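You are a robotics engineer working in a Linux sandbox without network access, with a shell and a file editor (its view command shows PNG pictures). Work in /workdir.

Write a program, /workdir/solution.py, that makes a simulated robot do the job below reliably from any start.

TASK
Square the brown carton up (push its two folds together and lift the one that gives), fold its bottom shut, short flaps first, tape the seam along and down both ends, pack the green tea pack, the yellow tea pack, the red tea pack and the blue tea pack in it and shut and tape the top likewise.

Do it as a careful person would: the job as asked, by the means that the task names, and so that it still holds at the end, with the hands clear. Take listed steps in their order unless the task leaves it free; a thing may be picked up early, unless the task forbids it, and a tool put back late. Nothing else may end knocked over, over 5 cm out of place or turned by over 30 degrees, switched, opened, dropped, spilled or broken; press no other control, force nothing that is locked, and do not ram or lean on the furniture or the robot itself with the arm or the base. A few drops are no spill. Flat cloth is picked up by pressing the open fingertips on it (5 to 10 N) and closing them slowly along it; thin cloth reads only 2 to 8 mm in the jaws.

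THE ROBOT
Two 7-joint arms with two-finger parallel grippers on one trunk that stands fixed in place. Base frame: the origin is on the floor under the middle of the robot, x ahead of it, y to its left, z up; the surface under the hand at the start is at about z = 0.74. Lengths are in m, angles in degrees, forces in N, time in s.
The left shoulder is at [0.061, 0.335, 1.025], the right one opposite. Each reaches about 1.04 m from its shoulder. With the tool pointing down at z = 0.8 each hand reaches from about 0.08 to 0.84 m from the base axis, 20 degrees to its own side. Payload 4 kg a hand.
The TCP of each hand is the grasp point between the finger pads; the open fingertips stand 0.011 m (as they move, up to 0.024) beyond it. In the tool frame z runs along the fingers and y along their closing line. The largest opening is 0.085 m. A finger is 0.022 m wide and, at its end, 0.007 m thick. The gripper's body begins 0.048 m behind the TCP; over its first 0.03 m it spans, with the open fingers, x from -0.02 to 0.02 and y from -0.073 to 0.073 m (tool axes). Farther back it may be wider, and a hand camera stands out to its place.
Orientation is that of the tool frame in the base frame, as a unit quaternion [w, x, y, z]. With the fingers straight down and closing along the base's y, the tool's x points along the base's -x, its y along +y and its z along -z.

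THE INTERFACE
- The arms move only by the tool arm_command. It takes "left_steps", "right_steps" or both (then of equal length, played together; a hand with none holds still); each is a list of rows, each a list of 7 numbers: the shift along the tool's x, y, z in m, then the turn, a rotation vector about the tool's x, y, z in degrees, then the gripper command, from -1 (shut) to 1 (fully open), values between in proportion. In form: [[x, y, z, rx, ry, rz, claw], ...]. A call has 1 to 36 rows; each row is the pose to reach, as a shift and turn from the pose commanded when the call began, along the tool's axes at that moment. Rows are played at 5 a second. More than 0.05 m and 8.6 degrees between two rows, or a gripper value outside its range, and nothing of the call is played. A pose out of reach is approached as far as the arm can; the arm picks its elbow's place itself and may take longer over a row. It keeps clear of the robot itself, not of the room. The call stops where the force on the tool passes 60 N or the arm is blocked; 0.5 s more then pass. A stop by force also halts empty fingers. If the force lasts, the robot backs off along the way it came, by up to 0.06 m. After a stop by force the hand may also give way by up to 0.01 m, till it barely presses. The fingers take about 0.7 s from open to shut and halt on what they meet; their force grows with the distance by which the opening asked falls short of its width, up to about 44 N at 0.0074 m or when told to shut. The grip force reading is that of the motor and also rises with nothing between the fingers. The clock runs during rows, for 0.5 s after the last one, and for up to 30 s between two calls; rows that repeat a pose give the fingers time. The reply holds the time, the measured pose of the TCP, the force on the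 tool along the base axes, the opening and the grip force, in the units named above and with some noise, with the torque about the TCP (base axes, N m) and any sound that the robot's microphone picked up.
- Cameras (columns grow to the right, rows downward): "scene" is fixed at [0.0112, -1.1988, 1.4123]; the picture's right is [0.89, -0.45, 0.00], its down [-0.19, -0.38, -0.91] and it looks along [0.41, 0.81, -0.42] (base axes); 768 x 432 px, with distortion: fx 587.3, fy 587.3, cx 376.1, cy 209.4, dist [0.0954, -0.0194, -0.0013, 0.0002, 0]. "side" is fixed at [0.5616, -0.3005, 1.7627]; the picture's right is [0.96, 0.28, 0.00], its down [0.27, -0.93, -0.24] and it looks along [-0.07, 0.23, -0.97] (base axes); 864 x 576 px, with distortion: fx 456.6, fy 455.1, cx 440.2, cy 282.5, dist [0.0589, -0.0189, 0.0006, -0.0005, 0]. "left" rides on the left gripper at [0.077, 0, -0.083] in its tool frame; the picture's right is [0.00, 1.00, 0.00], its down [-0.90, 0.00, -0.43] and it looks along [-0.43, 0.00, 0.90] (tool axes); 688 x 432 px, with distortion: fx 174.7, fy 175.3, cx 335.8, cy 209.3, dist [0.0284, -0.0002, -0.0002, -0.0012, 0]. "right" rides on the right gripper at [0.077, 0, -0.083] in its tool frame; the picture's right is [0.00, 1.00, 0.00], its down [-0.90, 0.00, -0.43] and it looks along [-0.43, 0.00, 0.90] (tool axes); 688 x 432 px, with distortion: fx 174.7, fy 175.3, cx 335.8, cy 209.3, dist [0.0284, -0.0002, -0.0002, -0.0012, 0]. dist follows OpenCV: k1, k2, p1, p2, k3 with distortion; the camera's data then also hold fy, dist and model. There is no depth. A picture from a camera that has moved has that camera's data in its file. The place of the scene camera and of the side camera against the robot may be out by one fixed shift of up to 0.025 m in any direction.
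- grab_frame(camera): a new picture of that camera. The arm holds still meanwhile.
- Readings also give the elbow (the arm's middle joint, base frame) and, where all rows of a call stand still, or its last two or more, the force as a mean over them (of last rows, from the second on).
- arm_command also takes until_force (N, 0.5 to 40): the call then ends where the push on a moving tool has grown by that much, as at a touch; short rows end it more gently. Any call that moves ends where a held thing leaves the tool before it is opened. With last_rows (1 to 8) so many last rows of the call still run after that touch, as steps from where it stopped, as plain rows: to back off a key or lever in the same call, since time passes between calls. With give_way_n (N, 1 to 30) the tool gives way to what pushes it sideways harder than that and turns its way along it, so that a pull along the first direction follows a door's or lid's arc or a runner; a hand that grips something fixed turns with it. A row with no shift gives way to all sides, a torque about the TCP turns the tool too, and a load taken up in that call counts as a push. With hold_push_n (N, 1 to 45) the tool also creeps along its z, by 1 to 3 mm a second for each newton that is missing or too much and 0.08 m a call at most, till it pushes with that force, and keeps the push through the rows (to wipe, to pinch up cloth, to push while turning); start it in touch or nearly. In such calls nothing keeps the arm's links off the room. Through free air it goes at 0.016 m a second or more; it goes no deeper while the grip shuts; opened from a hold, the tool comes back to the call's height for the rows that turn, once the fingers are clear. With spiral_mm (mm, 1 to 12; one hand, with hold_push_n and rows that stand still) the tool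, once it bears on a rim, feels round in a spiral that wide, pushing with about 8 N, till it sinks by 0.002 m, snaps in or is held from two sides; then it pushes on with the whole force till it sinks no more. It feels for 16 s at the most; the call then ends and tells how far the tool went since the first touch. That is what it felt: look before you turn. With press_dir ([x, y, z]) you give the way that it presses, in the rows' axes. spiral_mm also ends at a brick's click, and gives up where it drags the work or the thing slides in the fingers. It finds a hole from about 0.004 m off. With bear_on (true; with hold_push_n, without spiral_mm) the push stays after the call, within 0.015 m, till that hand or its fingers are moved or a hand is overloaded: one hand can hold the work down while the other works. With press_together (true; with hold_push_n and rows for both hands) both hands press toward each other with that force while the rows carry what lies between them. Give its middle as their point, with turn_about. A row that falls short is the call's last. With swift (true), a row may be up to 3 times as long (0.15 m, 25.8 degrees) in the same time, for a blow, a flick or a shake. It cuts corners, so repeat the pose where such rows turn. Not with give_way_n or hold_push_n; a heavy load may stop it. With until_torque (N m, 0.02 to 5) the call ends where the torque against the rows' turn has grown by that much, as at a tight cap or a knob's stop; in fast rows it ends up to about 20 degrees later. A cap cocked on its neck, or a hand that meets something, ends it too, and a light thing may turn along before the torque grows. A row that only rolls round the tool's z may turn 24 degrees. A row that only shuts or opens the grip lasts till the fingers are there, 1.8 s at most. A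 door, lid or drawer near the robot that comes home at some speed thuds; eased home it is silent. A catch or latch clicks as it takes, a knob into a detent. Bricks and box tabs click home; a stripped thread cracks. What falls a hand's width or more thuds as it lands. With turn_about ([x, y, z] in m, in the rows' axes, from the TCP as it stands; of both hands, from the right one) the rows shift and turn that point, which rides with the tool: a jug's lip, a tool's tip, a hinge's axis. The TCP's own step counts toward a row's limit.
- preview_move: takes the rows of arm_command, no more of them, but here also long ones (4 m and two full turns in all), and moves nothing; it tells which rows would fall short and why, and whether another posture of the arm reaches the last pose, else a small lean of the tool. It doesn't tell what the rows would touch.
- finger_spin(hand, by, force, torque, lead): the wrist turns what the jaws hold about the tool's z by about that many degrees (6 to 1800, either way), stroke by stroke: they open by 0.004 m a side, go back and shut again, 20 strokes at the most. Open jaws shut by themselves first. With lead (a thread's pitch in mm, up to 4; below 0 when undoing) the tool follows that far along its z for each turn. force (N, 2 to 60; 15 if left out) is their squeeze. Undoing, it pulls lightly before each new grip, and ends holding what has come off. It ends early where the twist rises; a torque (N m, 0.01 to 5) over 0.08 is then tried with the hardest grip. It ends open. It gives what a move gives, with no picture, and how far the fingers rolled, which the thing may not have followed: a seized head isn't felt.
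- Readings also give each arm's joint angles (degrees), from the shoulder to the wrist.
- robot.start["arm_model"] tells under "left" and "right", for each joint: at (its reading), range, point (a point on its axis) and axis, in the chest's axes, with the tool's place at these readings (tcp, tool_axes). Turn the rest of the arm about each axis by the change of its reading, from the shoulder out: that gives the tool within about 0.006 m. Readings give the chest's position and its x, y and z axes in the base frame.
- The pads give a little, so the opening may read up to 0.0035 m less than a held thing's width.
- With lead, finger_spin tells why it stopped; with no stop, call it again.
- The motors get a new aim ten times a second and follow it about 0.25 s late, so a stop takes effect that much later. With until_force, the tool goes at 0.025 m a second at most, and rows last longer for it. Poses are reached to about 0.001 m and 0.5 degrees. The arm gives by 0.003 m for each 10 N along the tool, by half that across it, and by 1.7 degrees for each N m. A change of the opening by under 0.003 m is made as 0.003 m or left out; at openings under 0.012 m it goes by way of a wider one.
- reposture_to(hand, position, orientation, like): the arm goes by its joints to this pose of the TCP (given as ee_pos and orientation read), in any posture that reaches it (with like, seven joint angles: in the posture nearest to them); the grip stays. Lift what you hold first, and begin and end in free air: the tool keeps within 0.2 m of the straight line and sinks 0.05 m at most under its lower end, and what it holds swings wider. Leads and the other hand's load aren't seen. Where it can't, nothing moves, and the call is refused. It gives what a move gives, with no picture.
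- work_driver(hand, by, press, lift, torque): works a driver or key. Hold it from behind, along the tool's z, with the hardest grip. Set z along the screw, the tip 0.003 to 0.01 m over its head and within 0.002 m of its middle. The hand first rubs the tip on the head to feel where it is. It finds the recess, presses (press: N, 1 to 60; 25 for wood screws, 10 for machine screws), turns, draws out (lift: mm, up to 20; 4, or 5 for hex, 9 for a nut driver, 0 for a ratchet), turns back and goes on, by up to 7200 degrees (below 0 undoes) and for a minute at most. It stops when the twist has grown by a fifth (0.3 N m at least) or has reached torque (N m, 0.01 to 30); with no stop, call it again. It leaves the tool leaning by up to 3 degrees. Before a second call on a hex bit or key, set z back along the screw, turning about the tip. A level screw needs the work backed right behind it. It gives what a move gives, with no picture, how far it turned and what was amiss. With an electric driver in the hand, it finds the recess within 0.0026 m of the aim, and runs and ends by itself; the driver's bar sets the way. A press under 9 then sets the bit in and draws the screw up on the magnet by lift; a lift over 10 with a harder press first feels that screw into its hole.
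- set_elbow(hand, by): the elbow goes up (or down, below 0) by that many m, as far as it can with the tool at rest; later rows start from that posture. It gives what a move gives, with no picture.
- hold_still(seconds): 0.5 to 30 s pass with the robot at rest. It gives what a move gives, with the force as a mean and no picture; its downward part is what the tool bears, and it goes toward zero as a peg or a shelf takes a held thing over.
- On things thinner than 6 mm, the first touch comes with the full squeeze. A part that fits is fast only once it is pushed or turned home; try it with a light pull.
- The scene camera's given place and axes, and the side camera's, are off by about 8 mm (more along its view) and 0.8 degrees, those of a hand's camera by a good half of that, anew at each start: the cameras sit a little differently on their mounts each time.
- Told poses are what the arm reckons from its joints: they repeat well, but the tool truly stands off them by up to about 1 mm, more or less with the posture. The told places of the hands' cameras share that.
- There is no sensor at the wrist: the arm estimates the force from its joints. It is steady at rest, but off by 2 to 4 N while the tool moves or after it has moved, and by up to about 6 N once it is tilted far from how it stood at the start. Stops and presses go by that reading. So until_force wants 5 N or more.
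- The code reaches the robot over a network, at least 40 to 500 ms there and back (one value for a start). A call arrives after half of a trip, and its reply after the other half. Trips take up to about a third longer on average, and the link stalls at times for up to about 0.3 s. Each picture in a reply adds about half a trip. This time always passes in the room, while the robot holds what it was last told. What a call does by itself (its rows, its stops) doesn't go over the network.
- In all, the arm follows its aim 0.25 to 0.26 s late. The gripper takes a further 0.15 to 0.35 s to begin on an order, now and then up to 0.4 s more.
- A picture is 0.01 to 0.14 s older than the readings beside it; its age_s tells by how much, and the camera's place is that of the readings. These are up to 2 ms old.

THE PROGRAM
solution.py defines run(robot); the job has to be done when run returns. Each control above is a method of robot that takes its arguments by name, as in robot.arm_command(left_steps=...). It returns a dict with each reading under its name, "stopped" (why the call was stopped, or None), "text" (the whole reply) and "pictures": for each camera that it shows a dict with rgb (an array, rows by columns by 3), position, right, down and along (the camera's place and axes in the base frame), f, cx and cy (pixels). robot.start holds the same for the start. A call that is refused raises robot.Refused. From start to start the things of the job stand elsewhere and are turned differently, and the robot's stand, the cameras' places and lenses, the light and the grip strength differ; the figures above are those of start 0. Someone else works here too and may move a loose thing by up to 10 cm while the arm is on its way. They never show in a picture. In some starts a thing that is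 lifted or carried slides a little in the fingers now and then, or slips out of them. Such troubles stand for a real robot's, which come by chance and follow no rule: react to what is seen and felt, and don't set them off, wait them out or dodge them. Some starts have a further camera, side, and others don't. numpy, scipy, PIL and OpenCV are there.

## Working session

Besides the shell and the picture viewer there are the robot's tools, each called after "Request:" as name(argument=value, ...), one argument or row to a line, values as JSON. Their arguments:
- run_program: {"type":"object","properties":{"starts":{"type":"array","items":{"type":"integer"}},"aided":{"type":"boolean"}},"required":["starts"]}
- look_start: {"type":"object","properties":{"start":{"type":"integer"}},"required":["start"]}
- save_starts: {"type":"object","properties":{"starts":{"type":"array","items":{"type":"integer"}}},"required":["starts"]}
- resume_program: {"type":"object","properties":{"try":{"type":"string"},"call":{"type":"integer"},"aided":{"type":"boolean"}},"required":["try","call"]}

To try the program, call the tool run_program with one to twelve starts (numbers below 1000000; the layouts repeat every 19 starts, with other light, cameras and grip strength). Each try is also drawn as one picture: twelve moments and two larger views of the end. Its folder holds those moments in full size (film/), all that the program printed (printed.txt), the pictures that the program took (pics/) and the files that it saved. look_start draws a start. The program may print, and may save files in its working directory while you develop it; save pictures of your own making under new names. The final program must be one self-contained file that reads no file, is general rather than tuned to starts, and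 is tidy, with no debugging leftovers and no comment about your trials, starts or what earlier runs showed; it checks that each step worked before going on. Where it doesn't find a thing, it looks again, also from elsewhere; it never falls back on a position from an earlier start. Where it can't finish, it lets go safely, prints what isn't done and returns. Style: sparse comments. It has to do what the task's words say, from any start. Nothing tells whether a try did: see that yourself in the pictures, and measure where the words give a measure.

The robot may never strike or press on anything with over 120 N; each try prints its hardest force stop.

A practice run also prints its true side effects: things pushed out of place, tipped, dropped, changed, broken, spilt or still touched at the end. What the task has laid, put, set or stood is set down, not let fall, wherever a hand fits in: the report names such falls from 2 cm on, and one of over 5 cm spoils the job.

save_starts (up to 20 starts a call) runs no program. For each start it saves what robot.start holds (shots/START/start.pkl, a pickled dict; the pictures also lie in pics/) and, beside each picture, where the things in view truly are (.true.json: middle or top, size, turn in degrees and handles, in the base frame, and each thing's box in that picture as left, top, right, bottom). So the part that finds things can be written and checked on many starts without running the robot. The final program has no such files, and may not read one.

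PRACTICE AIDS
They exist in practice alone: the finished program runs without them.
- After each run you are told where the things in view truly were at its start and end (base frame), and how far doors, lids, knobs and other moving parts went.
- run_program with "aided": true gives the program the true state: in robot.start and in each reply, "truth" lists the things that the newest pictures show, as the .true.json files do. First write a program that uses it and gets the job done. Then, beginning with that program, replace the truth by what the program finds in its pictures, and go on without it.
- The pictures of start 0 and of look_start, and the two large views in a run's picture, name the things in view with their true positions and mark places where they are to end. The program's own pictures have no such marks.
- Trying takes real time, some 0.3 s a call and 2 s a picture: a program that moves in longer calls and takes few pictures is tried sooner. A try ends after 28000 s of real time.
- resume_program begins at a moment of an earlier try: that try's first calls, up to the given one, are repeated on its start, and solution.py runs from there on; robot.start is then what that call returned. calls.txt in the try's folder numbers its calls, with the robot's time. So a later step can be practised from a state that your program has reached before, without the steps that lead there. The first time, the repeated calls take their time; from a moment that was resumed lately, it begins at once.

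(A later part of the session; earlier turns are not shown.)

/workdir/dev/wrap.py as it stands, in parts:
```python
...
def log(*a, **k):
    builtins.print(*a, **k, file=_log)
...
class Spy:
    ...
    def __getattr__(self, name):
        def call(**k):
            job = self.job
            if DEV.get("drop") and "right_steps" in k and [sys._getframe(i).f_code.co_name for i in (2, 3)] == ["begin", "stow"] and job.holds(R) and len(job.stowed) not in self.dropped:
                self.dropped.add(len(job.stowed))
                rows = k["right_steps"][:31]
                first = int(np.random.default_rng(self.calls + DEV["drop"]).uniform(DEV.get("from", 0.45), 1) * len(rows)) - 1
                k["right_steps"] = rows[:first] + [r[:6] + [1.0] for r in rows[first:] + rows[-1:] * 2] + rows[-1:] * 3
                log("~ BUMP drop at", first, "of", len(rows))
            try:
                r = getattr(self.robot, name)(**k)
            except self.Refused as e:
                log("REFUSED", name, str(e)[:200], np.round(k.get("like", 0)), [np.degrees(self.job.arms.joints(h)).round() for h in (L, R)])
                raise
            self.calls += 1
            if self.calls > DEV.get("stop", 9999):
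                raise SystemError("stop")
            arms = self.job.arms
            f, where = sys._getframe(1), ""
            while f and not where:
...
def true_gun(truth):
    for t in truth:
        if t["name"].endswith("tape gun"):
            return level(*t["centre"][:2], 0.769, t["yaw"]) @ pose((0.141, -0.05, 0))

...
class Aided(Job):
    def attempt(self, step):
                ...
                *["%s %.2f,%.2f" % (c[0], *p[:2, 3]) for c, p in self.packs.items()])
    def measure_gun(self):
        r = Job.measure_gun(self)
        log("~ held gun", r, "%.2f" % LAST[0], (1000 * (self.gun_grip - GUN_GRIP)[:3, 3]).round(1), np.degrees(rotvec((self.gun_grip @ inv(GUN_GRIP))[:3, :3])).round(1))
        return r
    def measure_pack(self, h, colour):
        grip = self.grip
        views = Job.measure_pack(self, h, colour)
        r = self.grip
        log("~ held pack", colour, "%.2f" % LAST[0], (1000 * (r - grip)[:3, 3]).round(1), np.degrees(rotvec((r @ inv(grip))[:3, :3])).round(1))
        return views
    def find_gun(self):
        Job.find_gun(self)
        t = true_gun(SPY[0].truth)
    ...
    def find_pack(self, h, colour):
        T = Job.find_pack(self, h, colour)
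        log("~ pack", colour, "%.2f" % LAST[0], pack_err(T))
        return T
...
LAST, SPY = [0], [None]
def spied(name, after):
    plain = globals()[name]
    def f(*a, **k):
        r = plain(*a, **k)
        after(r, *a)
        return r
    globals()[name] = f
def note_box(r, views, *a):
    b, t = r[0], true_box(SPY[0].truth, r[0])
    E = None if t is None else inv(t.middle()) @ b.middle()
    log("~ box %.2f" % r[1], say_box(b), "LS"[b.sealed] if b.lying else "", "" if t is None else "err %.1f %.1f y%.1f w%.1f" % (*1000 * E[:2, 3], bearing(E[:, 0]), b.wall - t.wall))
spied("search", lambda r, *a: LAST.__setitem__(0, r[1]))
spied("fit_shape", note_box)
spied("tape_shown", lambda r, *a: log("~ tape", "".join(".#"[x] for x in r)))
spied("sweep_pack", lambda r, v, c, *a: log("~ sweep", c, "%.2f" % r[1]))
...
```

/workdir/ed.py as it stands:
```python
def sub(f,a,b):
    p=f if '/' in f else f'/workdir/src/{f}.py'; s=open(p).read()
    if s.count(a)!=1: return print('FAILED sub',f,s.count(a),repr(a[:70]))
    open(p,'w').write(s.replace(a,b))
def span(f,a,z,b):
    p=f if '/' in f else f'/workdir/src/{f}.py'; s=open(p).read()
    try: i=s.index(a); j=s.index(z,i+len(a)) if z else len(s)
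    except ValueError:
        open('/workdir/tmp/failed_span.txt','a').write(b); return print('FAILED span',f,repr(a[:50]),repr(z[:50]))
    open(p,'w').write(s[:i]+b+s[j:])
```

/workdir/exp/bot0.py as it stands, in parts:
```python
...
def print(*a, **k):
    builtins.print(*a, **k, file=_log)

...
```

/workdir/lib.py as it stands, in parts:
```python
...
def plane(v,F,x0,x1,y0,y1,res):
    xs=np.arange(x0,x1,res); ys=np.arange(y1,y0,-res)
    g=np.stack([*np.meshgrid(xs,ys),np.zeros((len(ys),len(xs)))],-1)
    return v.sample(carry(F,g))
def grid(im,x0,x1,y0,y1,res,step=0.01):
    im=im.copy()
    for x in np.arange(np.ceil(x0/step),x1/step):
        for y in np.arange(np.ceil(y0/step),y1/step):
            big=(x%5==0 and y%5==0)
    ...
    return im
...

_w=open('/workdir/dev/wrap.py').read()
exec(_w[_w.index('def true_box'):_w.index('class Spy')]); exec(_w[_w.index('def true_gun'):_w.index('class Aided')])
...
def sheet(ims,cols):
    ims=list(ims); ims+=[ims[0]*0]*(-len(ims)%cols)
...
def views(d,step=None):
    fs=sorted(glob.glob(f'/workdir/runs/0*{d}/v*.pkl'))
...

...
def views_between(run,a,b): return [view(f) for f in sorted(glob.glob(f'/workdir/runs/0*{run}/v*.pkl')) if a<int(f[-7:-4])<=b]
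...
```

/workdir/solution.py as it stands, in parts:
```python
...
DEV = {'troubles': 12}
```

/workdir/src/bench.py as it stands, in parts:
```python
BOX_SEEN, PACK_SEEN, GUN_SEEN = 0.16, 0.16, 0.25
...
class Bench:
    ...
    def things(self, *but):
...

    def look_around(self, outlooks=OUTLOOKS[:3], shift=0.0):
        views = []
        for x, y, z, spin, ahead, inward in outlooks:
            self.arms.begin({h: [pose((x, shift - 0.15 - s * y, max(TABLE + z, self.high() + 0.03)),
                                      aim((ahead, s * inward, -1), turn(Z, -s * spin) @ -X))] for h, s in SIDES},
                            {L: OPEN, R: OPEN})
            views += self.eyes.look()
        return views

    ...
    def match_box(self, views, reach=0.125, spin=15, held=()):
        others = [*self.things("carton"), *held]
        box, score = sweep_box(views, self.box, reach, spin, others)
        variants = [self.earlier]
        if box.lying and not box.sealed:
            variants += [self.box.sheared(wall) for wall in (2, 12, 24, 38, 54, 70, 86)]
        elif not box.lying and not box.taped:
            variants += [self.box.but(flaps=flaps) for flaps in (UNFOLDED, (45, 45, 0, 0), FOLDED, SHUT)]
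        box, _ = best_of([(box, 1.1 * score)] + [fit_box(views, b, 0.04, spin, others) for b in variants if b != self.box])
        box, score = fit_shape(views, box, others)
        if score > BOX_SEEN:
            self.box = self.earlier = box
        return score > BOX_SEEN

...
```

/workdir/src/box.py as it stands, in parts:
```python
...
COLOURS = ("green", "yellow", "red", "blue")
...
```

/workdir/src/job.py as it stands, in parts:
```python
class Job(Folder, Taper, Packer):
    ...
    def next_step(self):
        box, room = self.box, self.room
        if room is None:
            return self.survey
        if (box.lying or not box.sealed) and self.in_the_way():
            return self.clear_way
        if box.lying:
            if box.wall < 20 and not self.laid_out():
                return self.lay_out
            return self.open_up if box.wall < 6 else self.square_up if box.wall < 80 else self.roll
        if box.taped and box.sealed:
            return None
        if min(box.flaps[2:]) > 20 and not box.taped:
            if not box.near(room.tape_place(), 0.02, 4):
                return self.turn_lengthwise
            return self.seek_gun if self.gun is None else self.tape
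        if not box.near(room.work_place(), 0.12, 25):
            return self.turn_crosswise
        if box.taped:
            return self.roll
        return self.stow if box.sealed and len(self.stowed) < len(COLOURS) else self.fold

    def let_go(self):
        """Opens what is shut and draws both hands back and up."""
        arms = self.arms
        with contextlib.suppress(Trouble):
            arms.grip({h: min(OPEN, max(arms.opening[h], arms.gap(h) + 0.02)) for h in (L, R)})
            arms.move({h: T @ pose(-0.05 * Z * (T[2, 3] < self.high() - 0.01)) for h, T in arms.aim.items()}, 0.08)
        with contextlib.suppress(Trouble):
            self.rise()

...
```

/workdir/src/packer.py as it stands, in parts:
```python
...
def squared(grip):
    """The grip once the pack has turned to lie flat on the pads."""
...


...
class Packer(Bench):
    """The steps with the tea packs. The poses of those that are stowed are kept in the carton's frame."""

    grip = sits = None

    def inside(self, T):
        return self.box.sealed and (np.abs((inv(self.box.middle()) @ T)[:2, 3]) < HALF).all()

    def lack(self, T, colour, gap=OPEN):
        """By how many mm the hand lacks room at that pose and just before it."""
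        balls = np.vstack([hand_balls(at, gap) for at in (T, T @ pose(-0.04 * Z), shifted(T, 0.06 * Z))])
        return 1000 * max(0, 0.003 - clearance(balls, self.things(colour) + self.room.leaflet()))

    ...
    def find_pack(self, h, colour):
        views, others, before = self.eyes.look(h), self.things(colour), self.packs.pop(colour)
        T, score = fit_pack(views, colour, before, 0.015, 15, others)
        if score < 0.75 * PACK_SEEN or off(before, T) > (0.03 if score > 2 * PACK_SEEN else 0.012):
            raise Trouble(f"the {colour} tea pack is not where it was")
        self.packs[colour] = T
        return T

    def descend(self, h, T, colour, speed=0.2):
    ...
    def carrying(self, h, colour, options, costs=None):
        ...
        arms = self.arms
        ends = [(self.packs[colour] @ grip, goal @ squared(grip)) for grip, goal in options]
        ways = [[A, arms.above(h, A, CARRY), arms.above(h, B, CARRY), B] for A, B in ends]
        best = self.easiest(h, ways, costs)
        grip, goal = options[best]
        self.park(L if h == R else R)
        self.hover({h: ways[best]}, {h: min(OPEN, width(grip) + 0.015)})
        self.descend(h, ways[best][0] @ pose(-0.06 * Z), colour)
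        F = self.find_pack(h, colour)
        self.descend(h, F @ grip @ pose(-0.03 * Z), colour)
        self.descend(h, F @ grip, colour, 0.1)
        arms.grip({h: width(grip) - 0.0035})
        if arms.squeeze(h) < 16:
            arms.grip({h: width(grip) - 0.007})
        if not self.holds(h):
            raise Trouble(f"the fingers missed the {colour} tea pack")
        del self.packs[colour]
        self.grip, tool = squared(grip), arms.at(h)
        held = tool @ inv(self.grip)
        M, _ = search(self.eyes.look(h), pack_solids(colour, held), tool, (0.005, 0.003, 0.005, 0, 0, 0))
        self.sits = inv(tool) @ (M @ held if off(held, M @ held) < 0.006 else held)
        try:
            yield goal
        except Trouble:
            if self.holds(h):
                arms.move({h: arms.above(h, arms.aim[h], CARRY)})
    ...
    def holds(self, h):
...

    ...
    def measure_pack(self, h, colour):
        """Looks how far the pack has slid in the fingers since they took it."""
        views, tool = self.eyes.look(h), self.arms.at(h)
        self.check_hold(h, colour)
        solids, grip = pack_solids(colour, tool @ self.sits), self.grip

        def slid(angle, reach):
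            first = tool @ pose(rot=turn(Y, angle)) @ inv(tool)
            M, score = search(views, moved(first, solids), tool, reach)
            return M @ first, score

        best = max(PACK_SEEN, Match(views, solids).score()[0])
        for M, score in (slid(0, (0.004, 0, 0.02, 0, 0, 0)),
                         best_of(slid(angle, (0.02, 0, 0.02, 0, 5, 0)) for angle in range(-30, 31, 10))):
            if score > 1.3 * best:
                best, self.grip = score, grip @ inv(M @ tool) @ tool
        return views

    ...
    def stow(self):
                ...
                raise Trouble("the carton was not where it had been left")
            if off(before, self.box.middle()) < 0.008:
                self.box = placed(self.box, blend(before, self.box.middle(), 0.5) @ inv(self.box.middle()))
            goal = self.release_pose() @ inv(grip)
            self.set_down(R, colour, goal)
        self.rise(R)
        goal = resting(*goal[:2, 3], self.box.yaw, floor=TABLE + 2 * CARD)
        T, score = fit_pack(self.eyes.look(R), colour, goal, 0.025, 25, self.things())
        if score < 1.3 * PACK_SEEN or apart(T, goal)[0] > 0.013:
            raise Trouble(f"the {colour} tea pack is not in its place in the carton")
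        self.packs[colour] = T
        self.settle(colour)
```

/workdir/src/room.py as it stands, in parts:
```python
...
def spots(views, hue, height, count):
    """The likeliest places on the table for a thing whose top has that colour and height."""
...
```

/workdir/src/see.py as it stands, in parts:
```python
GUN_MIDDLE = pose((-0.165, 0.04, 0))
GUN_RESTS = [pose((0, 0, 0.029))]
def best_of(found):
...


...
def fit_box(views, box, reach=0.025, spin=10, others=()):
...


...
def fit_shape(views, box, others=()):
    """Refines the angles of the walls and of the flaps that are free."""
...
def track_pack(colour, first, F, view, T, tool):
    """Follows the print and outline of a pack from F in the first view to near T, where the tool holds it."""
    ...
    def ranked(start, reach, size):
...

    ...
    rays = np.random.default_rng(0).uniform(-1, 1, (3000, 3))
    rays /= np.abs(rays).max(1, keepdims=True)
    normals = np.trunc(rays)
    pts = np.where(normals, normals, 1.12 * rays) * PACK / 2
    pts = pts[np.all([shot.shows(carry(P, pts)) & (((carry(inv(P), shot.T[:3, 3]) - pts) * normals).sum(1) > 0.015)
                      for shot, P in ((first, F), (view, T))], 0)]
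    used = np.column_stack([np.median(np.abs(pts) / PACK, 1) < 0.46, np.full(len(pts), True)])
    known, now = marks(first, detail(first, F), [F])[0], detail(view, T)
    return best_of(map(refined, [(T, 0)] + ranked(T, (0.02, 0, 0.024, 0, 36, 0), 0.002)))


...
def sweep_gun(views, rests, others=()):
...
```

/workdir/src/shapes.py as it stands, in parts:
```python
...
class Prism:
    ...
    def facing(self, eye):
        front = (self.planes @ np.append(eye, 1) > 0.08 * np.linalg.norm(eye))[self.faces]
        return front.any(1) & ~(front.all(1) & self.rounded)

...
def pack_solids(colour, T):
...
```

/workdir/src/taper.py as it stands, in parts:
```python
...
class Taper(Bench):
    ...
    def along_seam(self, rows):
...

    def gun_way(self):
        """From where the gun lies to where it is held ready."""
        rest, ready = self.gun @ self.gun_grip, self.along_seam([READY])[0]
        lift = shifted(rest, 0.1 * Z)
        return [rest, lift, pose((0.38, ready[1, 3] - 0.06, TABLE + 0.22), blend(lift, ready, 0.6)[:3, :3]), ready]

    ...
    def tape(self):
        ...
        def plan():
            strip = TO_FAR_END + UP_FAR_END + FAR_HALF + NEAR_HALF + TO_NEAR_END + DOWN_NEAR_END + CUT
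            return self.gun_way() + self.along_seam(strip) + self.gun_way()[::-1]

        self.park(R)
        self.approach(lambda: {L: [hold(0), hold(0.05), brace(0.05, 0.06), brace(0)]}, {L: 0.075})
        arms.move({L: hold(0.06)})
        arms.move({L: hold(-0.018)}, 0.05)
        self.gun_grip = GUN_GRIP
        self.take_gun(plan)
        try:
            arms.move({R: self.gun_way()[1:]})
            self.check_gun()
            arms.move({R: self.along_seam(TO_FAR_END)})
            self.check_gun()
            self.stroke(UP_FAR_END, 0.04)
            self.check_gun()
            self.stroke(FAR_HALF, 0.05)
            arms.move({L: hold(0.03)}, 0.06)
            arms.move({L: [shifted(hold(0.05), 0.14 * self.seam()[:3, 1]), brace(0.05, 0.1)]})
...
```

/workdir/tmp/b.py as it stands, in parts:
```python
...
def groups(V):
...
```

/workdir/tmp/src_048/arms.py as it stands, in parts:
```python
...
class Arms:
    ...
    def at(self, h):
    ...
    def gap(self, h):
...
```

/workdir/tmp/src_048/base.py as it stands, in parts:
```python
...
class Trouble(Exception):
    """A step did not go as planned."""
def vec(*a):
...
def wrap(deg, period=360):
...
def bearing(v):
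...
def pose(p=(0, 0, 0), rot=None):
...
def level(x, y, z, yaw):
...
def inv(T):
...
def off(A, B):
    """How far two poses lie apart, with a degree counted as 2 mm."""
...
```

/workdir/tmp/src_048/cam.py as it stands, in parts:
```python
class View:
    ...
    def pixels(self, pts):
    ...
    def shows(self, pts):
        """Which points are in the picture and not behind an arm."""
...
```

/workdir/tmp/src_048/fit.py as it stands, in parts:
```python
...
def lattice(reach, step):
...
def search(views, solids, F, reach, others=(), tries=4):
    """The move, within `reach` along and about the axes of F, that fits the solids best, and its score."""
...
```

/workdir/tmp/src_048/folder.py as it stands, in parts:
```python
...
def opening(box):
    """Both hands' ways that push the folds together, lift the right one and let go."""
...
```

View /workdir/tmp/a.png

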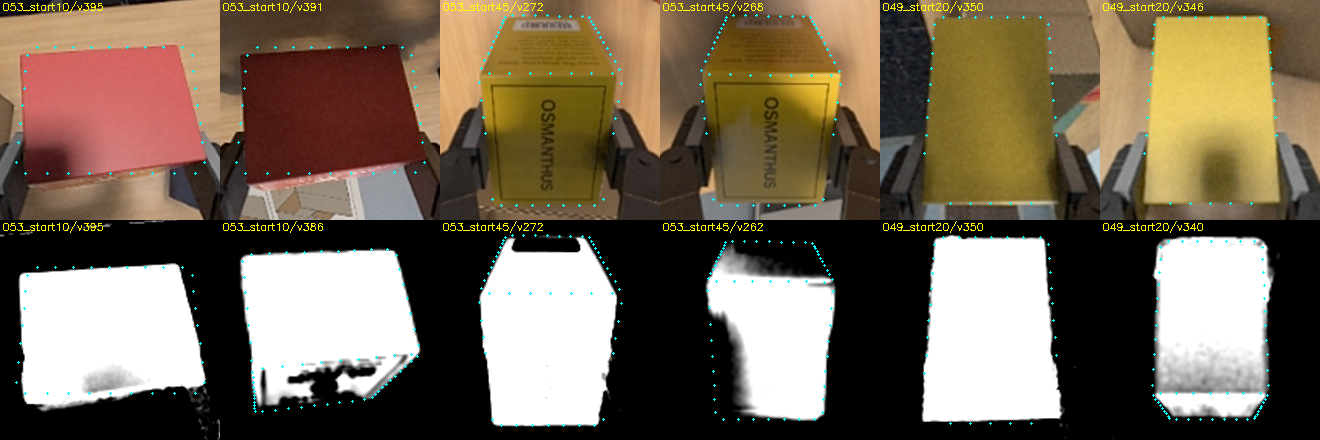

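```bash
cd /workdir && cat > tmp/e.py <<'E'
from ed import *
sub('see','''    return best_of(map(refined, [(T, 0)] + ranked(T, (0.02, 0, 0.024, 0, 36, 0), 0.002)))''','''    found = map(refined, [(T, 0)] + ranked(T, (0.02, 0, 0.024, 0, 36, 0), 0.002))
    return best_of([(T, 0.25)] + [(P, likeness - 2.5 * off(P, T)) for P, likeness in found])''')
sub('packer','''    grip = sits = None
''','''    grip = sighting = None
''')
sub('packer','''        self.packs[colour] = T
        return T
''','''        self.packs[colour], self.sighting = T, (views[0], T)
        return T
''')
sub('packer','score < 0.75 * PACK_SEEN or','score < 1.3 * PACK_SEEN or')
span('packer','''        if not self.holds(h):
            raise Trouble(f"the fingers missed''','''        try:
            yield''','''        if not self.holds(h):
            raise Trouble(f"the fingers missed the {colour} tea pack")
        self.grip = squared(grip)
''')
sub('packer','''        F = self.find_pack(h, colour)
''','''        F = self.find_pack(h, colour)
''')
sub('packer','''        self.packs[colour], self.sighting = T, (views[0], T)
''','''        self.sighting = views[0], T
''')
span('packer','''        solids, grip = pack_solids(colour, tool @ self.sits), self.grip''','''        return views

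    def set_down''','''        T, _ = track_pack(colour, *self.sighting, views[0], tool @ inv(self.grip), tool)
        if off(self.grip, inv(T) @ tool) > 0.006:
            self.grip = inv(T) @ tool
''')
sub('bench','''        elif not box.lying and not box.taped:''','''        elif not box.lying and not box.taped and not self.packing():''')
sub('bench','''    def look_around(''','''    def packing(self):
        return self.box.sealed and len(self.stowed) < len(COLOURS)

    def look_around(''')
sub('job','self.stow if box.sealed and len(self.stowed) < len(COLOURS) else','self.stow if self.packing() else')
sub('/workdir/dev/wrap.py','spied("fit_shape"','spied("track_pack", lambda r, *a: LAST.__setitem__(0, r[1]))\nspied("fit_shape"')
E
./py tmp/e.py; ./py tmp/t.py | tr '|' '\n' | awk '{split($5,a,","); if ($6>2.5||$6<-2.5||a[3]>3||$4<0.4) printf "%s |",$0}'; echo; ./lg 53_start11 264 340 130 | grep -v -E "look_|park|let_go"; ./lg 53_start45 100 150 150
```

```text
 53:10 246 r 0.61 -0,1,5 -2  | 53:10 348 r 0.54 -1,1,5 0  | 53:10 395 r 0.46 -1,-0,6 -2  | 53:35 222 y 0.62 -2,1,7 0 |53:45 272 y 0.33 -2,-1,1 -0  |53:45 441 r 0.38 -0,1,0 -1  | 49:20 261 g 0.71 -1,-0,11 -10  |49:20 350 y 0.59 6,-1,6 -12  | 49:20 370 y 0.35 -0,1,2 3  |1.730954086079317 |
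266 set_down:2 R:F0,-1,0 g68.8 | 0.430 -0.233 y-98.6 w90.1 f[-1 -1 1 1]
267 set_down:4 R:e0,0,11 F0,0,1 g68.8 | 0.430 -0.233 y-98.6 w90.1 f[0 -1 1 1] >stop4r touch
268 set_down:5 R:F-1,0,1 g82.1 s0 | 0.430 -0.233 y-98.6 w90.1 f[0 -3 1 1]
269 set_down:6 R:F-1,-1,-1 g82.4 | 0.430 -0.233 y-98.6 w90.1 f[-1 -1 1 1]
270 stow:25 R:F-1,0,0 g82.4 
!! stow the blue tea pack is not in its place in the carton
== 15 stow call 275 cpu 60
~ box 0.28 0.432 -0.232 y-98.5 w90.0 f[0 -3 72 0]  err -1.8 1.5 y0.1 w-0.1
~ inside blue 0.13
~ tilted blue 0.13
~ box 0.27 0.429 -0.234 y-98.4 w90.0 f[-3 -3 0 0]  err 0.2 -0.7 y0.1 w-0.1
~ sweep blue 0.27
~ tilted blue 0.34
~ box 0.30 0.430 -0.234 y-98.5 w90.0 f[-3 0 0 0]  err 0.1 -0.1 y0.0 w-0.1
~ sweep blue 0.40
~ tilted blue 0.43
!! stow the blue tea pack is not to be seen
== 16 stow call 315 cpu 84
~ box 0.28 0.429 -0.234 y-98.7 w90.0 f[-3 0 0 0]  err 0.7 -0.6 y-0.1 w-0.1
~ sweep blue 0.33
~ tilted blue 0.37
~ box 0.23 0.431 -0.233 y-98.4 w90.0 f[-3 0 0 0]  err -0.9 0.9 y0.1 w-0.1
~ inside blue 0.38
~ tilted blue 0.38
~ FOUND blue [ 0.39  -0.275  0.787] [0. 0. 1.] in err 1.2mm 0.0
== 17 stow call 340 cpu 100
~ stowed 0.41 [ 48. -34.  -5.] [35. 26. 40.] e 1.2mm 0.0
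== 18 fold call 340 cpu 100
100 handle:6 L:F-1,1,-2 g59.9 R:F0,1,0 g60.5 | 0.415 -0.200 y-151.5 w89.8 f[86 86 36 41]
101 handle:7 L:F1,0,-1 g59.9 R:F0,1,0 g60.5 
== 7 tape call 101 cpu 36
102 park:2 R:F0,0,0 g60.5 
103 approach:5 L:F0,-1,-2 g59.9 
104 approach:5 reposture_to L:F-1,0,0 g59.9 [  -7   53 -103   90 -130  -65  144]->[ 60  42 -23  39  29  92  78] 
105 approach:5 L:F-1,0,1 g74.8 
~ box 0.37 0.415 -0.199 y-151.2 w89.0 f[86 86 36 39]  err -0.1 -0.6 y0.3 w-0.8
109 tape:16 L:F-1,-1,2 g74.8 
110 tape:17 L:e1,-2,14 F0,0,19 g79.1 | 0.416 -0.201 y-151.5
111 take_gun:6 R:F1,0,0 g60.5 
112 take_gun:6 reposture_to R:F0,3,1 g60.5 [-32   6 -23  92   2  81   8]->[-119   48 -120  108   39   68    4] 
113 take_gun:6 R:F-1,3,0 g60.5 
114 take_gun:7 R:F0,1,1 g60.5 
~ gun 0.47 err 1.4mm 0.0
117 take_gun:12 R:F0,3,0 g60.5 
118 take_gun:13 R:F-1,3,1 g21.9 s29 
119 tape:21 R:e-61,-151,-168 F0,1,0 g0.0 | 0.416 -0.201 y-151.3 w89.9 f[89 89 85 83] >stop7r left-tool
120 tape:21 L:e2,-2,12 F0,1,23 g80.7 R:F2,2,1 g0.0 | 0.416 -0.201 y-151.5
~ held gun False 0.47 [0. 0. 0.] [0. 0. 0.]
121 tape:38 R:F2,2,0 g0.0 
122 tape:41 L:e0,1,-46 F-1,0,0 g65.6 | 0.415 -0.199 y-151.4 w89.8 f[87 87 51 51] >stop3l left-tool
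123 tape:41 L:F0,-1,0 g75.6 R:F2,3,0 g0.0 
~ held gun False 0.47 [0. 0. 0.] [0. 0. 0.]
~ held gun False 0.47 [0. 0. 0.] [0. 0. 0.]
!! tape the tape gun slipped out of the fingers
124 let_go:4 L:F0,-1,0 g85.3 s0 R:F2,2,0 g20.0 s0 
125 let_go:5 L:F0,-1,0 g85.3 R:F2,3,0 g20.0 
126 let_go:7 L:F0,-1,0 g85.3 R:F2,4,0 g20.0 
== 8 seek_gun call 126 cpu 39
127 look_around:3 L:F-1,0,0 g85.3 R:F2,4,1 g20.0 
128 look_around:3 reposture_to R:F0,1,0 g20.0 [-87  59 -82  89  -9  72 -47]->[-58  42 -92  78  42  99 153] 
129 look_around:3 L:F-1,-1,1 g85.3 R:F2,0,0 g85.3 | 0.416 -0.199 y-151.4 w89.8 f[87 87 51 51]
133 look_around:3 L:F-1,0,0 g85.3 R:F1,4,1 g85.3 
137 look_around:3 L:F-1,-1,1 g85.3 R:F0,3,0 g85.3 
~ sweep gun 0.56
== 9 tape call 140 cpu 43
141 park:2 R:F0,1,-1 g85.3 
142 approach:5 L:F0,0,1 g75.3 | 0.415 -0.199 y-151.4 w89.8 f[87 87 51 51]
~ box 0.33 0.415 -0.199 y-150.9  err 0.7 -0.1 y0.4 w0.2
146 tape:16 L:F1,-1,1 g75.3 
147 tape:17 L:e1,-1,15 F0,0,21 g79.1 | 0.416 -0.201 y-151.5
148 take_gun:6 R:F0,0,-1 g85.3 | 0.416 -0.201 y-151.4
149 take_gun:6 reposture_to R:F1,3,-1 g85.3 [-62  10 -60  91   9  82   0]->[-115   47 -118  107   42   67   -4] | 0.416 -0.201 y-151.4
150 take_gun:6 R:F0,2,-1 g60.5 
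```

```bash
cd /workdir && ./lg 53_start37 341 344 120; grep -h -B1 "held gun True" runs/04[4-9]*/log.txt runs/05*/log.txt | python3 -c "
import sys,re
prev='';last=[0]*6
for l in sys.stdin:
    if l[0].isdigit(): prev=l.split()[2]
    m=re.search(r'\[(.*?)\] \[(.*?)\]',l)
    if l.startswith('~ held') and m:
        v=[float(x) for x in ' '.join(m.groups()).split()]
        if prev in('tape:21','tape:20','tape:19'): last=[0]*6
        d=[round(a-b) for a,b in zip(v,last)]; last=v
        if max(map(abs,d))>5: print(prev,d,end=' | ')
"; echo; grep -h -B7 "pack slipped out" runs/04[4-8]*/log.txt runs/053*/log.txt | grep -E "left the tool" | sed 's/|[^>]*//' | cut -c1-110
```

```text
341 take_gun:12 R:F0,1,0 g60.0 | 0.440 -0.201 y-154.5
342 take_gun:13 R:F0,1,0 g22.0 s36 
343 tape:21 R:F1,-2,-3 g22.0 
~ held gun True 0.25 [-8.2 -0.  26.9] [ 0.  -2.7 -0. ]
tape:20 [-3, 2, 2, 0, -7, 1] | tape:41 [-3, 0, -1, 0, 6, 0] | tape:41 [2, -1, -2, 0, 6, 0] | lay_gun:8 [0, 1, 6, 0, 4, -1] | tape:41 [0, -1, -3, 0, 6, 0] | tape:21 [-2, 1, 1, 0, -7, 2] | lay_gun:8 [-2, 0, 2, 0, -6, -1] | tape:21 [-2, 2, 2, 0, -7, 0] | tape:41 [-9, -1, 0, 0, -1, 1] | tape:21 [-7, 0, 11, 0, -6, 1] | tape:23 [-4, 1, 12, 0, 3, 0] | tape:41 [2, 0, 7, 0, -4, 0] | lay_gun:8 [0, 1, 11, 0, -7, 1] | tape:41 [2, 0, -5, 0, 6, 1] | lay_gun:8 [-3, 1, 10, 0, -6, -1] | tape:41 [-3, 0, 1, 0, 6, 0] | tape:21 [-3, 1, 2, 0, -6, 1] | lay_gun:8 [-2, 0, 0, 0, -7, -1] | tape:21 [-2, 1, 0, 0, -6, 1] | tape:21 [-4, 4, 3, 0, -7, -1] | lay_gun:8 [-1, -2, -1, 0, -6, 0] | tape:21 [-1, 1, 0, 0, -7, 1] | tape:41 [-7, 0, 0, 0, -2, 0] | tape:21 [-3, 1, 3, 0, -6, 1] | lay_gun:8 [-3, 3, 3, 0, -6, -2] | tape:21 [-5, 1, 3, 0, -6, 1] | lay_gun:8 [-2, 1, -1, 0, -6, 0] | tape:21 [-8, 0, 27, 0, -3, 0] | 
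234 [467] stow:13 R:e0,0,-84 F0,0,1 g65.5 >stopped in row 4 (right hand): the held thing left the tool; the co
258 [653] stow:13 R:e0,0,-17 F1,0,0 g62.0 >heard: thud >stopped in row 6 (right hand): the held thing left the
269 [597] stow:15 R:e-7,50,-1 F0,0,1 g61.9 >heard: thud >stopped in row 11 (right hand): the held thing left t
217 [496] bring:16 L:e-3,5,-1 F1,0,0 g62.7 >heard: thud >stopped in row 10 (left hand): the held thing left th
194 [379] bring:15 L:F0,0,-1 g62.3 >heard: thud >stopped in row 10 (left hand): the held thing left the tool; 
278 [521] stow:14 R:e0,0,-3 F3,0,1 g62.9 >heard: thud >stopped in row 6 (right hand): the held thing left the 
274 [554] bring:15 L:e-13,115,-1 F0,-1,0 g62.7 >heard: thud >stopped in row 5 (left hand): the held thing left
312 [549] carrying:29 R:e0,1,-2 F2,-2,0 g61.6 >heard: thud >stopped in row 4 (right hand): the held thing left
297 [588] stow:14 R:e0,1,-33 F1,0,1 g63.1 >stopped in row 6 (right hand): the held thing left the tool; the co
```

```bash
cd /workdir && cat > tmp/e.py <<'E'
from ed import *
sub('shapes','> 0.08 * np.linalg.norm(eye))','> 0)')
sub('bench','''        box, score = fit_shape(views, box, others)
''','''        box, score = fit_box(views, box, 0.005, 2, others) if self.packing() else fit_shape(views, box, others)
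''')
sub('taper','''    def gun_way(self):
        """From where the gun lies to where it is held ready."""
        rest, ready = self.gun @ self.gun_grip,''','''    def gun_way(self, gun):
        """From a place of the gun on the table to where it is held ready."""
        rest, ready = gun @ self.gun_grip,''')
sub('taper','''        arms = self.arms
        if self.measure_gun():
            rest, *way = self.gun_way()''','''        """Puts the gun back where it lay at first."""
        arms, self.gun = self.arms, self.room.gun
        if self.measure_gun():
            rest, *way = self.gun_way(self.gun)''')
sub('taper','self.gun_way() + self.along_seam(strip) + self.gun_way()[::-1]','self.gun_way(self.gun) + self.along_seam(strip) + self.gun_way(self.room.gun)[::-1]')
sub('taper','self.gun_way()[1:]','self.gun_way(self.gun)[1:]')
sub('/workdir/dev/wrap.py','spied("fit_shape", note_box)\n','')
sub('/workdir/dev/wrap.py','''    def measure_gun(self):''','''    def match_box(self, *a, **k):
        r = Job.match_box(self, *a, **k)
        note_box((self.box, LAST[0]))
        return r
    def seek_gun(self):
        Job.seek_gun(self)
        log("~ FOUND gun", (self.gun @ GUN_MIDDLE)[:3, 3].round(3), self.gun[2, :3].round(2), round(bearing(self.gun[:, 0])))
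    def measure_gun(self):''')
sub('/workdir/dev/wrap.py','''            try:
                r = getattr(self.robot, name)(**k)''','''            if DEV.get("gundrop") and "right_steps" in k and sys._getframe(2).f_code.co_name == "tape" and job.arms.gap(R) > 0.015 and job.arms.opening[R] == 0 and job.arms.at(R)[2, 3] < 0.79:
                rows = k["right_steps"][:30]
                first = int(DEV["gundrop"].pop(0) * len(rows)) - 1
                k["right_steps"] = rows[:first] + [rows[first][:6] + [0.2]] * 3 + [rows[first]] * 3 + rows[first:]
                log("~ BUMP gun drop at", first, "of", len(rows))
            try:
                r = getattr(self.robot, name)(**k)''')
E
./py tmp/e.py; cat > dev/gd.py <<'E'


def probe(job):
    while DEV["gundrop"]:
        job.attempt(job.tape)
        views = job.look_around()
        log("~ truth", [(t["centre"], t["yaw"], t.get("tilt"), t["size"]) for t in SPY[0].truth if "gun" in t["name"]][:1])
        job.gun, score = sweep_gun(views, GUN_RESTS, job.things("gun"))
        if score < 0.35:
            break
E
./mk run=53_start37 call=$(grep -m1 "== . tape" runs/053_start37/log.txt | cut -d' ' -f5) probe=gd "gundrop=[0.4,0.55,0.7,0.85,1.0]"
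```

```text
resume runs/053_start37 call 88
```

Request:
resume_program(
  try="053_start37",
  call=88,
  aided=true,
)

```text
start 37: the program ran to its end; ended at 210 s after 5 calls; force stops 0; side effects: none; picture: runs/054_start37/film.png
truly, at the start (base frame, m): brown carton middle [0.495, -0.165, 0.742], turned -99.0 degrees; tea pack middle [0.347, 0.006, 0.78], turned -178.0 degrees; brown carton inside top [0.451, -0.158, 0.813], turned -99.0 degrees; tea pack middle [0.53, 0.144, 0.78], turned -96.0 degrees; tea pack middle [0.633, 0.176, 0.78], turned -82.0 degrees; tea pack middle [0.605, 0.039, 0.78], turned 132.0 degrees; brown carton back wall middle [0.473, -0.303, 0.751], turned to 178.0 degrees (shut 90.0, open 0.0); brown carton back top flap middle [0.558, -0.317, 0.751], turned to 0.0 degrees (shut 90.0, open 0.0); brown carton left wall middle [0.499, -0.135, 0.748], turned to 2.0 degrees (shut 90.0, open 0.0); brown carton back bottom flap middle [0.388, -0.29, 0.751], turned to 0.0 degrees (shut 90.0, open 0.0); brown carton right wall middle [0.468, -0.333, 0.744], turned to 2.0 degrees (shut 90.0, open 0.0); brown carton front top flap middle [0.58, -0.179, 0.742], turned to 0.0 degrees (shut 90.0, open 0.0); brown carton left top flap middle [0.581, -0.148, 0.748], turned to 0.0 degrees (shut 90.0, open 0.0); brown carton front bottom flap middle [0.409, -0.152, 0.742], turned to 0.0 degrees (shut 90.0, open 0.0); brown carton right top flap middle [0.55, -0.346, 0.744], turned to -0.0 degrees (shut 90.0, open 0.0); brown carton left bottom flap middle [0.418, -0.123, 0.748], turned to 0.0 degrees (shut 90.0, open 0.0)
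truly, at the end (base frame, m): brown carton middle [0.409, -0.134, 0.861], turned -155.0 degrees; tea pack middle [0.347, 0.006, 0.78], turned -178.0 degrees; brown carton inside top [0.44, -0.199, 0.906], turned -155.0 degrees; tea pack middle [0.53, 0.144, 0.78], turned -96.0 degrees; tea pack middle [0.633, 0.176, 0.78], turned -82.0 degrees; tea pack middle [0.605, 0.039, 0.78], turned 132.0 degrees; brown carton back bottom flap middle [0.46, -0.243, 0.939], turned to 40.9 degrees (shut 90.0, open 0.0); brown carton front bottom flap middle [0.418, -0.153, 0.941], turned to 35.5 degrees (shut 90.0, open 0.0); brown carton right bottom flap middle [0.38, -0.228, 0.911], turned to 86.0 degrees (shut 90.0, open 0.0); brown carton left bottom flap middle [0.5, -0.171, 0.911], turned to 85.5 degrees (shut 90.0, open 0.0); brown carton right wall middle [0.348, -0.243, 0.861], turned to 89.7 degrees (shut 90.0, open 0.0); brown carton back wall middle [0.47, -0.265, 0.861], turned to 90.3 degrees (shut 90.0, open 0.0); brown carton left wall middle [0.532, -0.156, 0.861], turned to 89.7 degrees (shut 90.0, open 0.0); brown carton right top flap middle [0.347, -0.243, 0.779], turned to -0.0 degrees (shut 90.0, open 0.0); brown carton back top flap middle [0.47, -0.264, 0.775], turned to 0.6 degrees (shut 90.0, open 0.0); brown carton front top flap middle [0.41, -0.135, 0.775], turned to 0.9 degrees (shut 90.0, open 0.0)
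truly, parts that move: brown carton back wall turns from 90 (shut) to 0 (open) degrees: 178 at the start, 45 to 178 on the way, 90.3 at the end; brown carton back top flap turns from 90 (shut) to 0 (open) degrees: 0 at the start, -0.7 to 2.9 on the way, 0.6 at the end; brown carton left wall turns from 90 (shut) to 0 (open) degrees: 2 at the start, 2 to 135 on the way, 89.7 at the end; brown carton back bottom flap turns from 90 (shut) to 0 (open) degrees: 0 at the start, 0 to 84.9 on the way, 40.9 at the end; brown carton right wall turns from 90 (shut) to 0 (open) degrees: 2 at the start, 2 to 135 on the way, 89.7 at the end; brown carton front top flap turns from 90 (shut) to 0 (open) degrees: 0 at the start, 0 to 1.7 on the way, 0.9 at the end; brown carton left top flap turns from 90 (shut) to 0 (open) degrees: 0 at the start, 0 to 0 on the way, -0 at the end; brown carton front bottom flap turns from 90 (shut) to 0 (open) degrees: 0 at the start, -0.3 to 65.7 on the way, 35.5 at the end
```

```bash
cd /workdir && ./nt 54_start37 | cut -c1-900; cat > tmp/t2.py <<'E'
from lib import *
import sys
run=sys.argv[1]; d=glob.glob(f'/workdir/runs/0*{run}')[0]; ims=[]
for l in open(d+'/log.txt'):
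    if l[:1].isdigit(): call=int(l.split()[0])
    if l.startswith('~ sweep gun'):
        vs=[v for v in views_between(run,call-11,call+3) if v.hand==R]
        s=spots(vs,'red',0.045,4); s=s[s[:,1]<-0.1][0]
        v=max(vs,key=lambda v:v.shows(s+lattice((.12,.12,0),(.03,.03,1))).mean()-np.linalg.norm(v.T[:2,3]-s[:2]))
        ims.append(plane(v,level(s[0],s[1],0.77,-90),-.2,.2,-.2,.2,.0016))
sheet(ims,len(ims))
E
./py tmp/t2.py 54_start37
```

```text
;tape @88 cpu 1;CRASH n attempt;    step();    ~~~~^^;  File "solution.py", line 2033, in noted;    step();    ~~~~^^;  File "solution.py", line 1467, in tape;    self.approach(lambda: {L: [hold(0), hold(0.05), brace(0.05, 0.06), brace(0)]}, {L: 0.075});    ~~~~~~~~~~~~~^^^^^^^^^^^^^^^^^^^^^^^^^^^^^^^^^^^^^^^^^^^^^^^^^^^^^^^^^^^^^^^^^^^^^^^^^^^^^;  File "solution.py", line 1075, in approach;    self.find_box();    ~~~~~~~~~~~~~^^;  File "solution.py", line 1048, in find_box;    if self.match_box(views):;       ~~~~~~~~~~~~~~^^^^^^^;  File "solution.py", line 2047, in match_box;    note_box((self.box, LAST[0]));    ~~~~~~~~^^^^^^^^^^^^^^^^^^^^^;TypeError: note_box() missing 1 required positional argument: 'views'
Traceback (most recent call last):
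  File "/workdir/tmp/t2.py", line 11, in <module>
    sheet(ims,len(ims))
    ~~~~~^^^^^^^^^^^^^^
  File "/workdir/lib.py", line 81, in sheet
    ims=list(ims); ims+=[ims[0]*0]*(-len(ims)%cols)
                         ~~~^^^
IndexError: list index out of range
```

View /workdir/tmp/a.png

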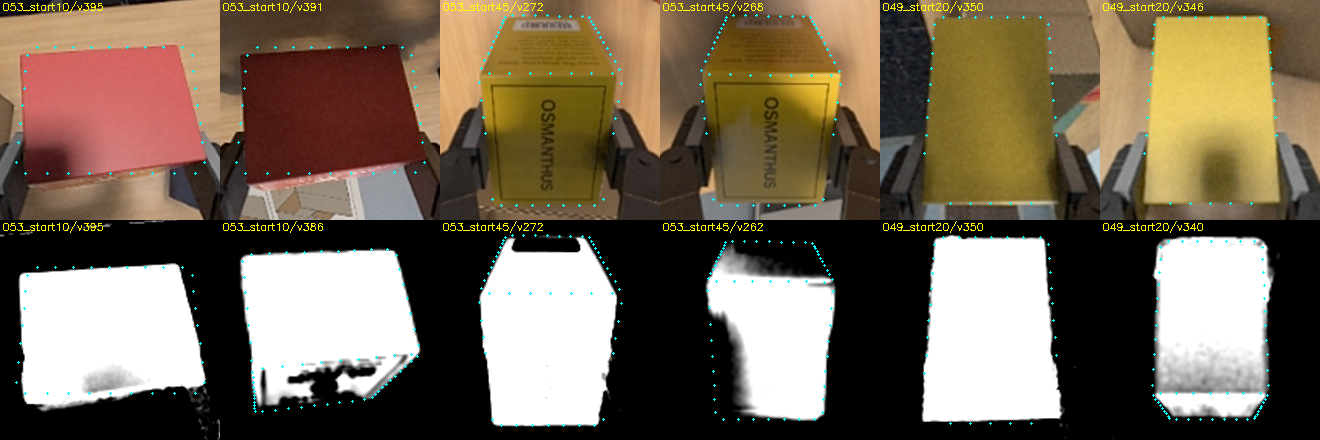

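```bash
cd /workdir && sed -i 's/def note_box(r, views, \*a):/def note_box(r):/' dev/wrap.py && ./mk run=53_start37 call=88 probe=gd "gundrop=[0.4,0.55,0.7,0.85,1.0]"; cp tmp/t2.py tmp/gunpics.py
```

```text
resume runs/053_start37 call 88
```

Request:
resume_program(
  try="053_start37",
  call=88,
  aided=true,
)

```text
start 37: the program ran to its end; ended at 351 s after 73 calls; force stops 0; side effects: none; picture: runs/055_start37/film.png
truly, at the start (base frame, m): brown carton middle [0.495, -0.165, 0.742], turned -99.0 degrees; tea pack middle [0.347, 0.006, 0.78], turned -178.0 degrees; brown carton inside top [0.451, -0.158, 0.813], turned -99.0 degrees; tea pack middle [0.53, 0.144, 0.78], turned -96.0 degrees; tea pack middle [0.633, 0.176, 0.78], turned -82.0 degrees; tea pack middle [0.605, 0.039, 0.78], turned 132.0 degrees; brown carton back wall middle [0.473, -0.303, 0.751], turned to 178.0 degrees (shut 90.0, open 0.0); brown carton back top flap middle [0.558, -0.317, 0.751], turned to 0.0 degrees (shut 90.0, open 0.0); brown carton left wall middle [0.499, -0.135, 0.748], turned to 2.0 degrees (shut 90.0, open 0.0); brown carton back bottom flap middle [0.388, -0.29, 0.751], turned to 0.0 degrees (shut 90.0, open 0.0); brown carton right wall middle [0.468, -0.333, 0.744], turned to 2.0 degrees (shut 90.0, open 0.0); brown carton front top flap middle [0.58, -0.179, 0.742], turned to 0.0 degrees (shut 90.0, open 0.0); brown carton left top flap middle [0.581, -0.148, 0.748], turned to 0.0 degrees (shut 90.0, open 0.0); brown carton front bottom flap middle [0.409, -0.152, 0.742], turned to 0.0 degrees (shut 90.0, open 0.0); brown carton right top flap middle [0.55, -0.346, 0.744], turned to -0.0 degrees (shut 90.0, open 0.0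); brown carton left bottom flap middle [0.418, -0.123, 0.748], turned to 0.0 degrees (shut 90.0, open 0.0)
truly, at the end (base frame, m): brown carton middle [0.41, -0.136, 0.861], turned -155.0 degrees; tea pack middle [0.347, 0.006, 0.78], turned -178.0 degrees; brown carton inside top [0.441, -0.201, 0.906], turned -155.0 degrees; tea pack middle [0.53, 0.144, 0.78], turned -96.0 degrees; tea pack middle [0.633, 0.176, 0.78], turned -82.0 degrees; tea pack middle [0.605, 0.039, 0.78], turned 132.0 degrees; brown carton back bottom flap middle [0.459, -0.241, 0.934], turned to 51.3 degrees (shut 90.0, open 0.0); brown carton back wall middle [0.471, -0.266, 0.861], turned to 90.1 degrees (shut 90.0, open 0.0); brown carton right bottom flap middle [0.381, -0.23, 0.91], turned to 86.8 degrees (shut 90.0, open 0.0); red tape gun middle [0.39, -0.382, 0.781], turned 1.0 degrees; brown carton left bottom flap middle [0.5, -0.173, 0.91], turned to 86.8 degrees (shut 90.0, open 0.0); brown carton front bottom flap middle [0.422, -0.162, 0.934], turned to 51.3 degrees (shut 90.0, open 0.0); brown carton right wall middle [0.348, -0.245, 0.861], turned to 89.9 degrees (shut 90.0, open 0.0); brown carton back top flap middle [0.471, -0.266, 0.775], turned to 1.7 degrees (shut 90.0, open 0.0); brown carton left wall middle [0.533, -0.158, 0.861], turned to 89.9 degrees (shut 90.0, open 0.0); brown carton right top flap middle [0.348, -0.245, 0.779], turned to -0.0 degrees (shut 90.0, open 0.0)
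truly, parts that move: brown carton back wall turns from 90 (shut) to 0 (open) degrees: 178 at the start, 90.1 to 178 on the way, 90.1 at the end; brown carton back top flap turns from 90 (shut) to 0 (open) degrees: 0 at the start, 0 to 3.3 on the way, 1.7 at the end; brown carton left wall turns from 90 (shut) to 0 (open) degrees: 2 at the start, 2 to 89.9 on the way, 89.9 at the end; brown carton back bottom flap turns from 90 (shut) to 0 (open) degrees: 0 at the start, 0 to 90.3 on the way, 51.3 at the end; brown carton right wall turns from 90 (shut) to 0 (open) degrees: 2 at the start, 2 to 89.9 on the way, 89.9 at the end; brown carton front top flap turns from 90 (shut) to 0 (open) degrees: 0 at the start, -1.7 to 0.9 on the way, -0.2 at the end; brown carton left top flap turns from 90 (shut) to 0 (open) degrees: 0 at the start, 0 to 0 on the way, -0 at the end; brown carton front bottom flap turns from 90 (shut) to 0 (open) degrees: 0 at the start, 0 to 90.3 on the way, 51.3 at the end
tape: the tape gun slipped out of the fingers
tape: the tape gun slipped out of the fingers
```

```bash
cd /workdir && ./nt 55_start37 | cut -c1-900; ./py tmp/gunpics.py 55_start37
```

```text
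;tape @88 cpu 1;gun 0.54 err 1.6mm 0.0;BUMP gun drop at 5 of 16;held gun False 0.54 [0. 0. 0.] [0. 0. 0.];held gun False 0.54 [0. 0. 0.] [0. 0. 0.];held gun False 0.54 [0. 0. 0.] [0. 0. 0.];!! tape the tape gun slipped out of the fingers;truth [([0.501, -0.472, 0.769], 10.0, 0, [0.307, 0.125, 0.058])];sweep gun 0.52
tape @125 cpu 8;gun 0.50 err 1.5mm 0.1;BUMP gun drop at 8 of 17;held gun False 0.50 [0. 0. 0.] [0. 0. 0.];held gun False 0.50 [0. 0. 0.] [0. 0. 0.];held gun False 0.50 [0. 0. 0.] [0. 0. 0.];!! tape the tape gun slipped out of the fingers;truth [([0.39, -0.382, 0.781], 1.0, 90, [0.307, 0.125, 0.058])];sweep gun 0.09;END ['taping its bottom', 'packing the green tea pack', 'packing the yellow tea pack', 'packing the red tea pa;
```

```bash
cd /workdir; cat > tmp/t2.py <<'E'
from lib import *
vs=views_between('55_start37',148,170)
c=vec(.39,-.382,.78); ims=[]
for v in vs:
    if v.hand==R:
        u=v.pixels(c+lattice((.17,.06,.05),(.17,.06,.05))); lo,hi=u.min(0),u.max(0); k=min(np.array((400,300))/(hi-lo)); o=np.array((200,150))-k*(lo+hi)/2
        ims.append(cv2.warpAffine(v.rgb,np.array([[k,0,o[0]],[0,k,o[1]]]),(400,300),flags=cv2.INTER_CUBIC))
v=views_between('55_start37',88,104)[-1]; G=true_gun(v.p['truth'])
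ims.append(cv2.resize(grid(plane(v,G@pose(-.026*Z),-.32,.04,-.09,.18,.0009),-.32,.04,-.09,.18,.0009),(400,300)))
sheet(ims,2)
E
./py tmp/t2.py
```

```text
(no output)
```

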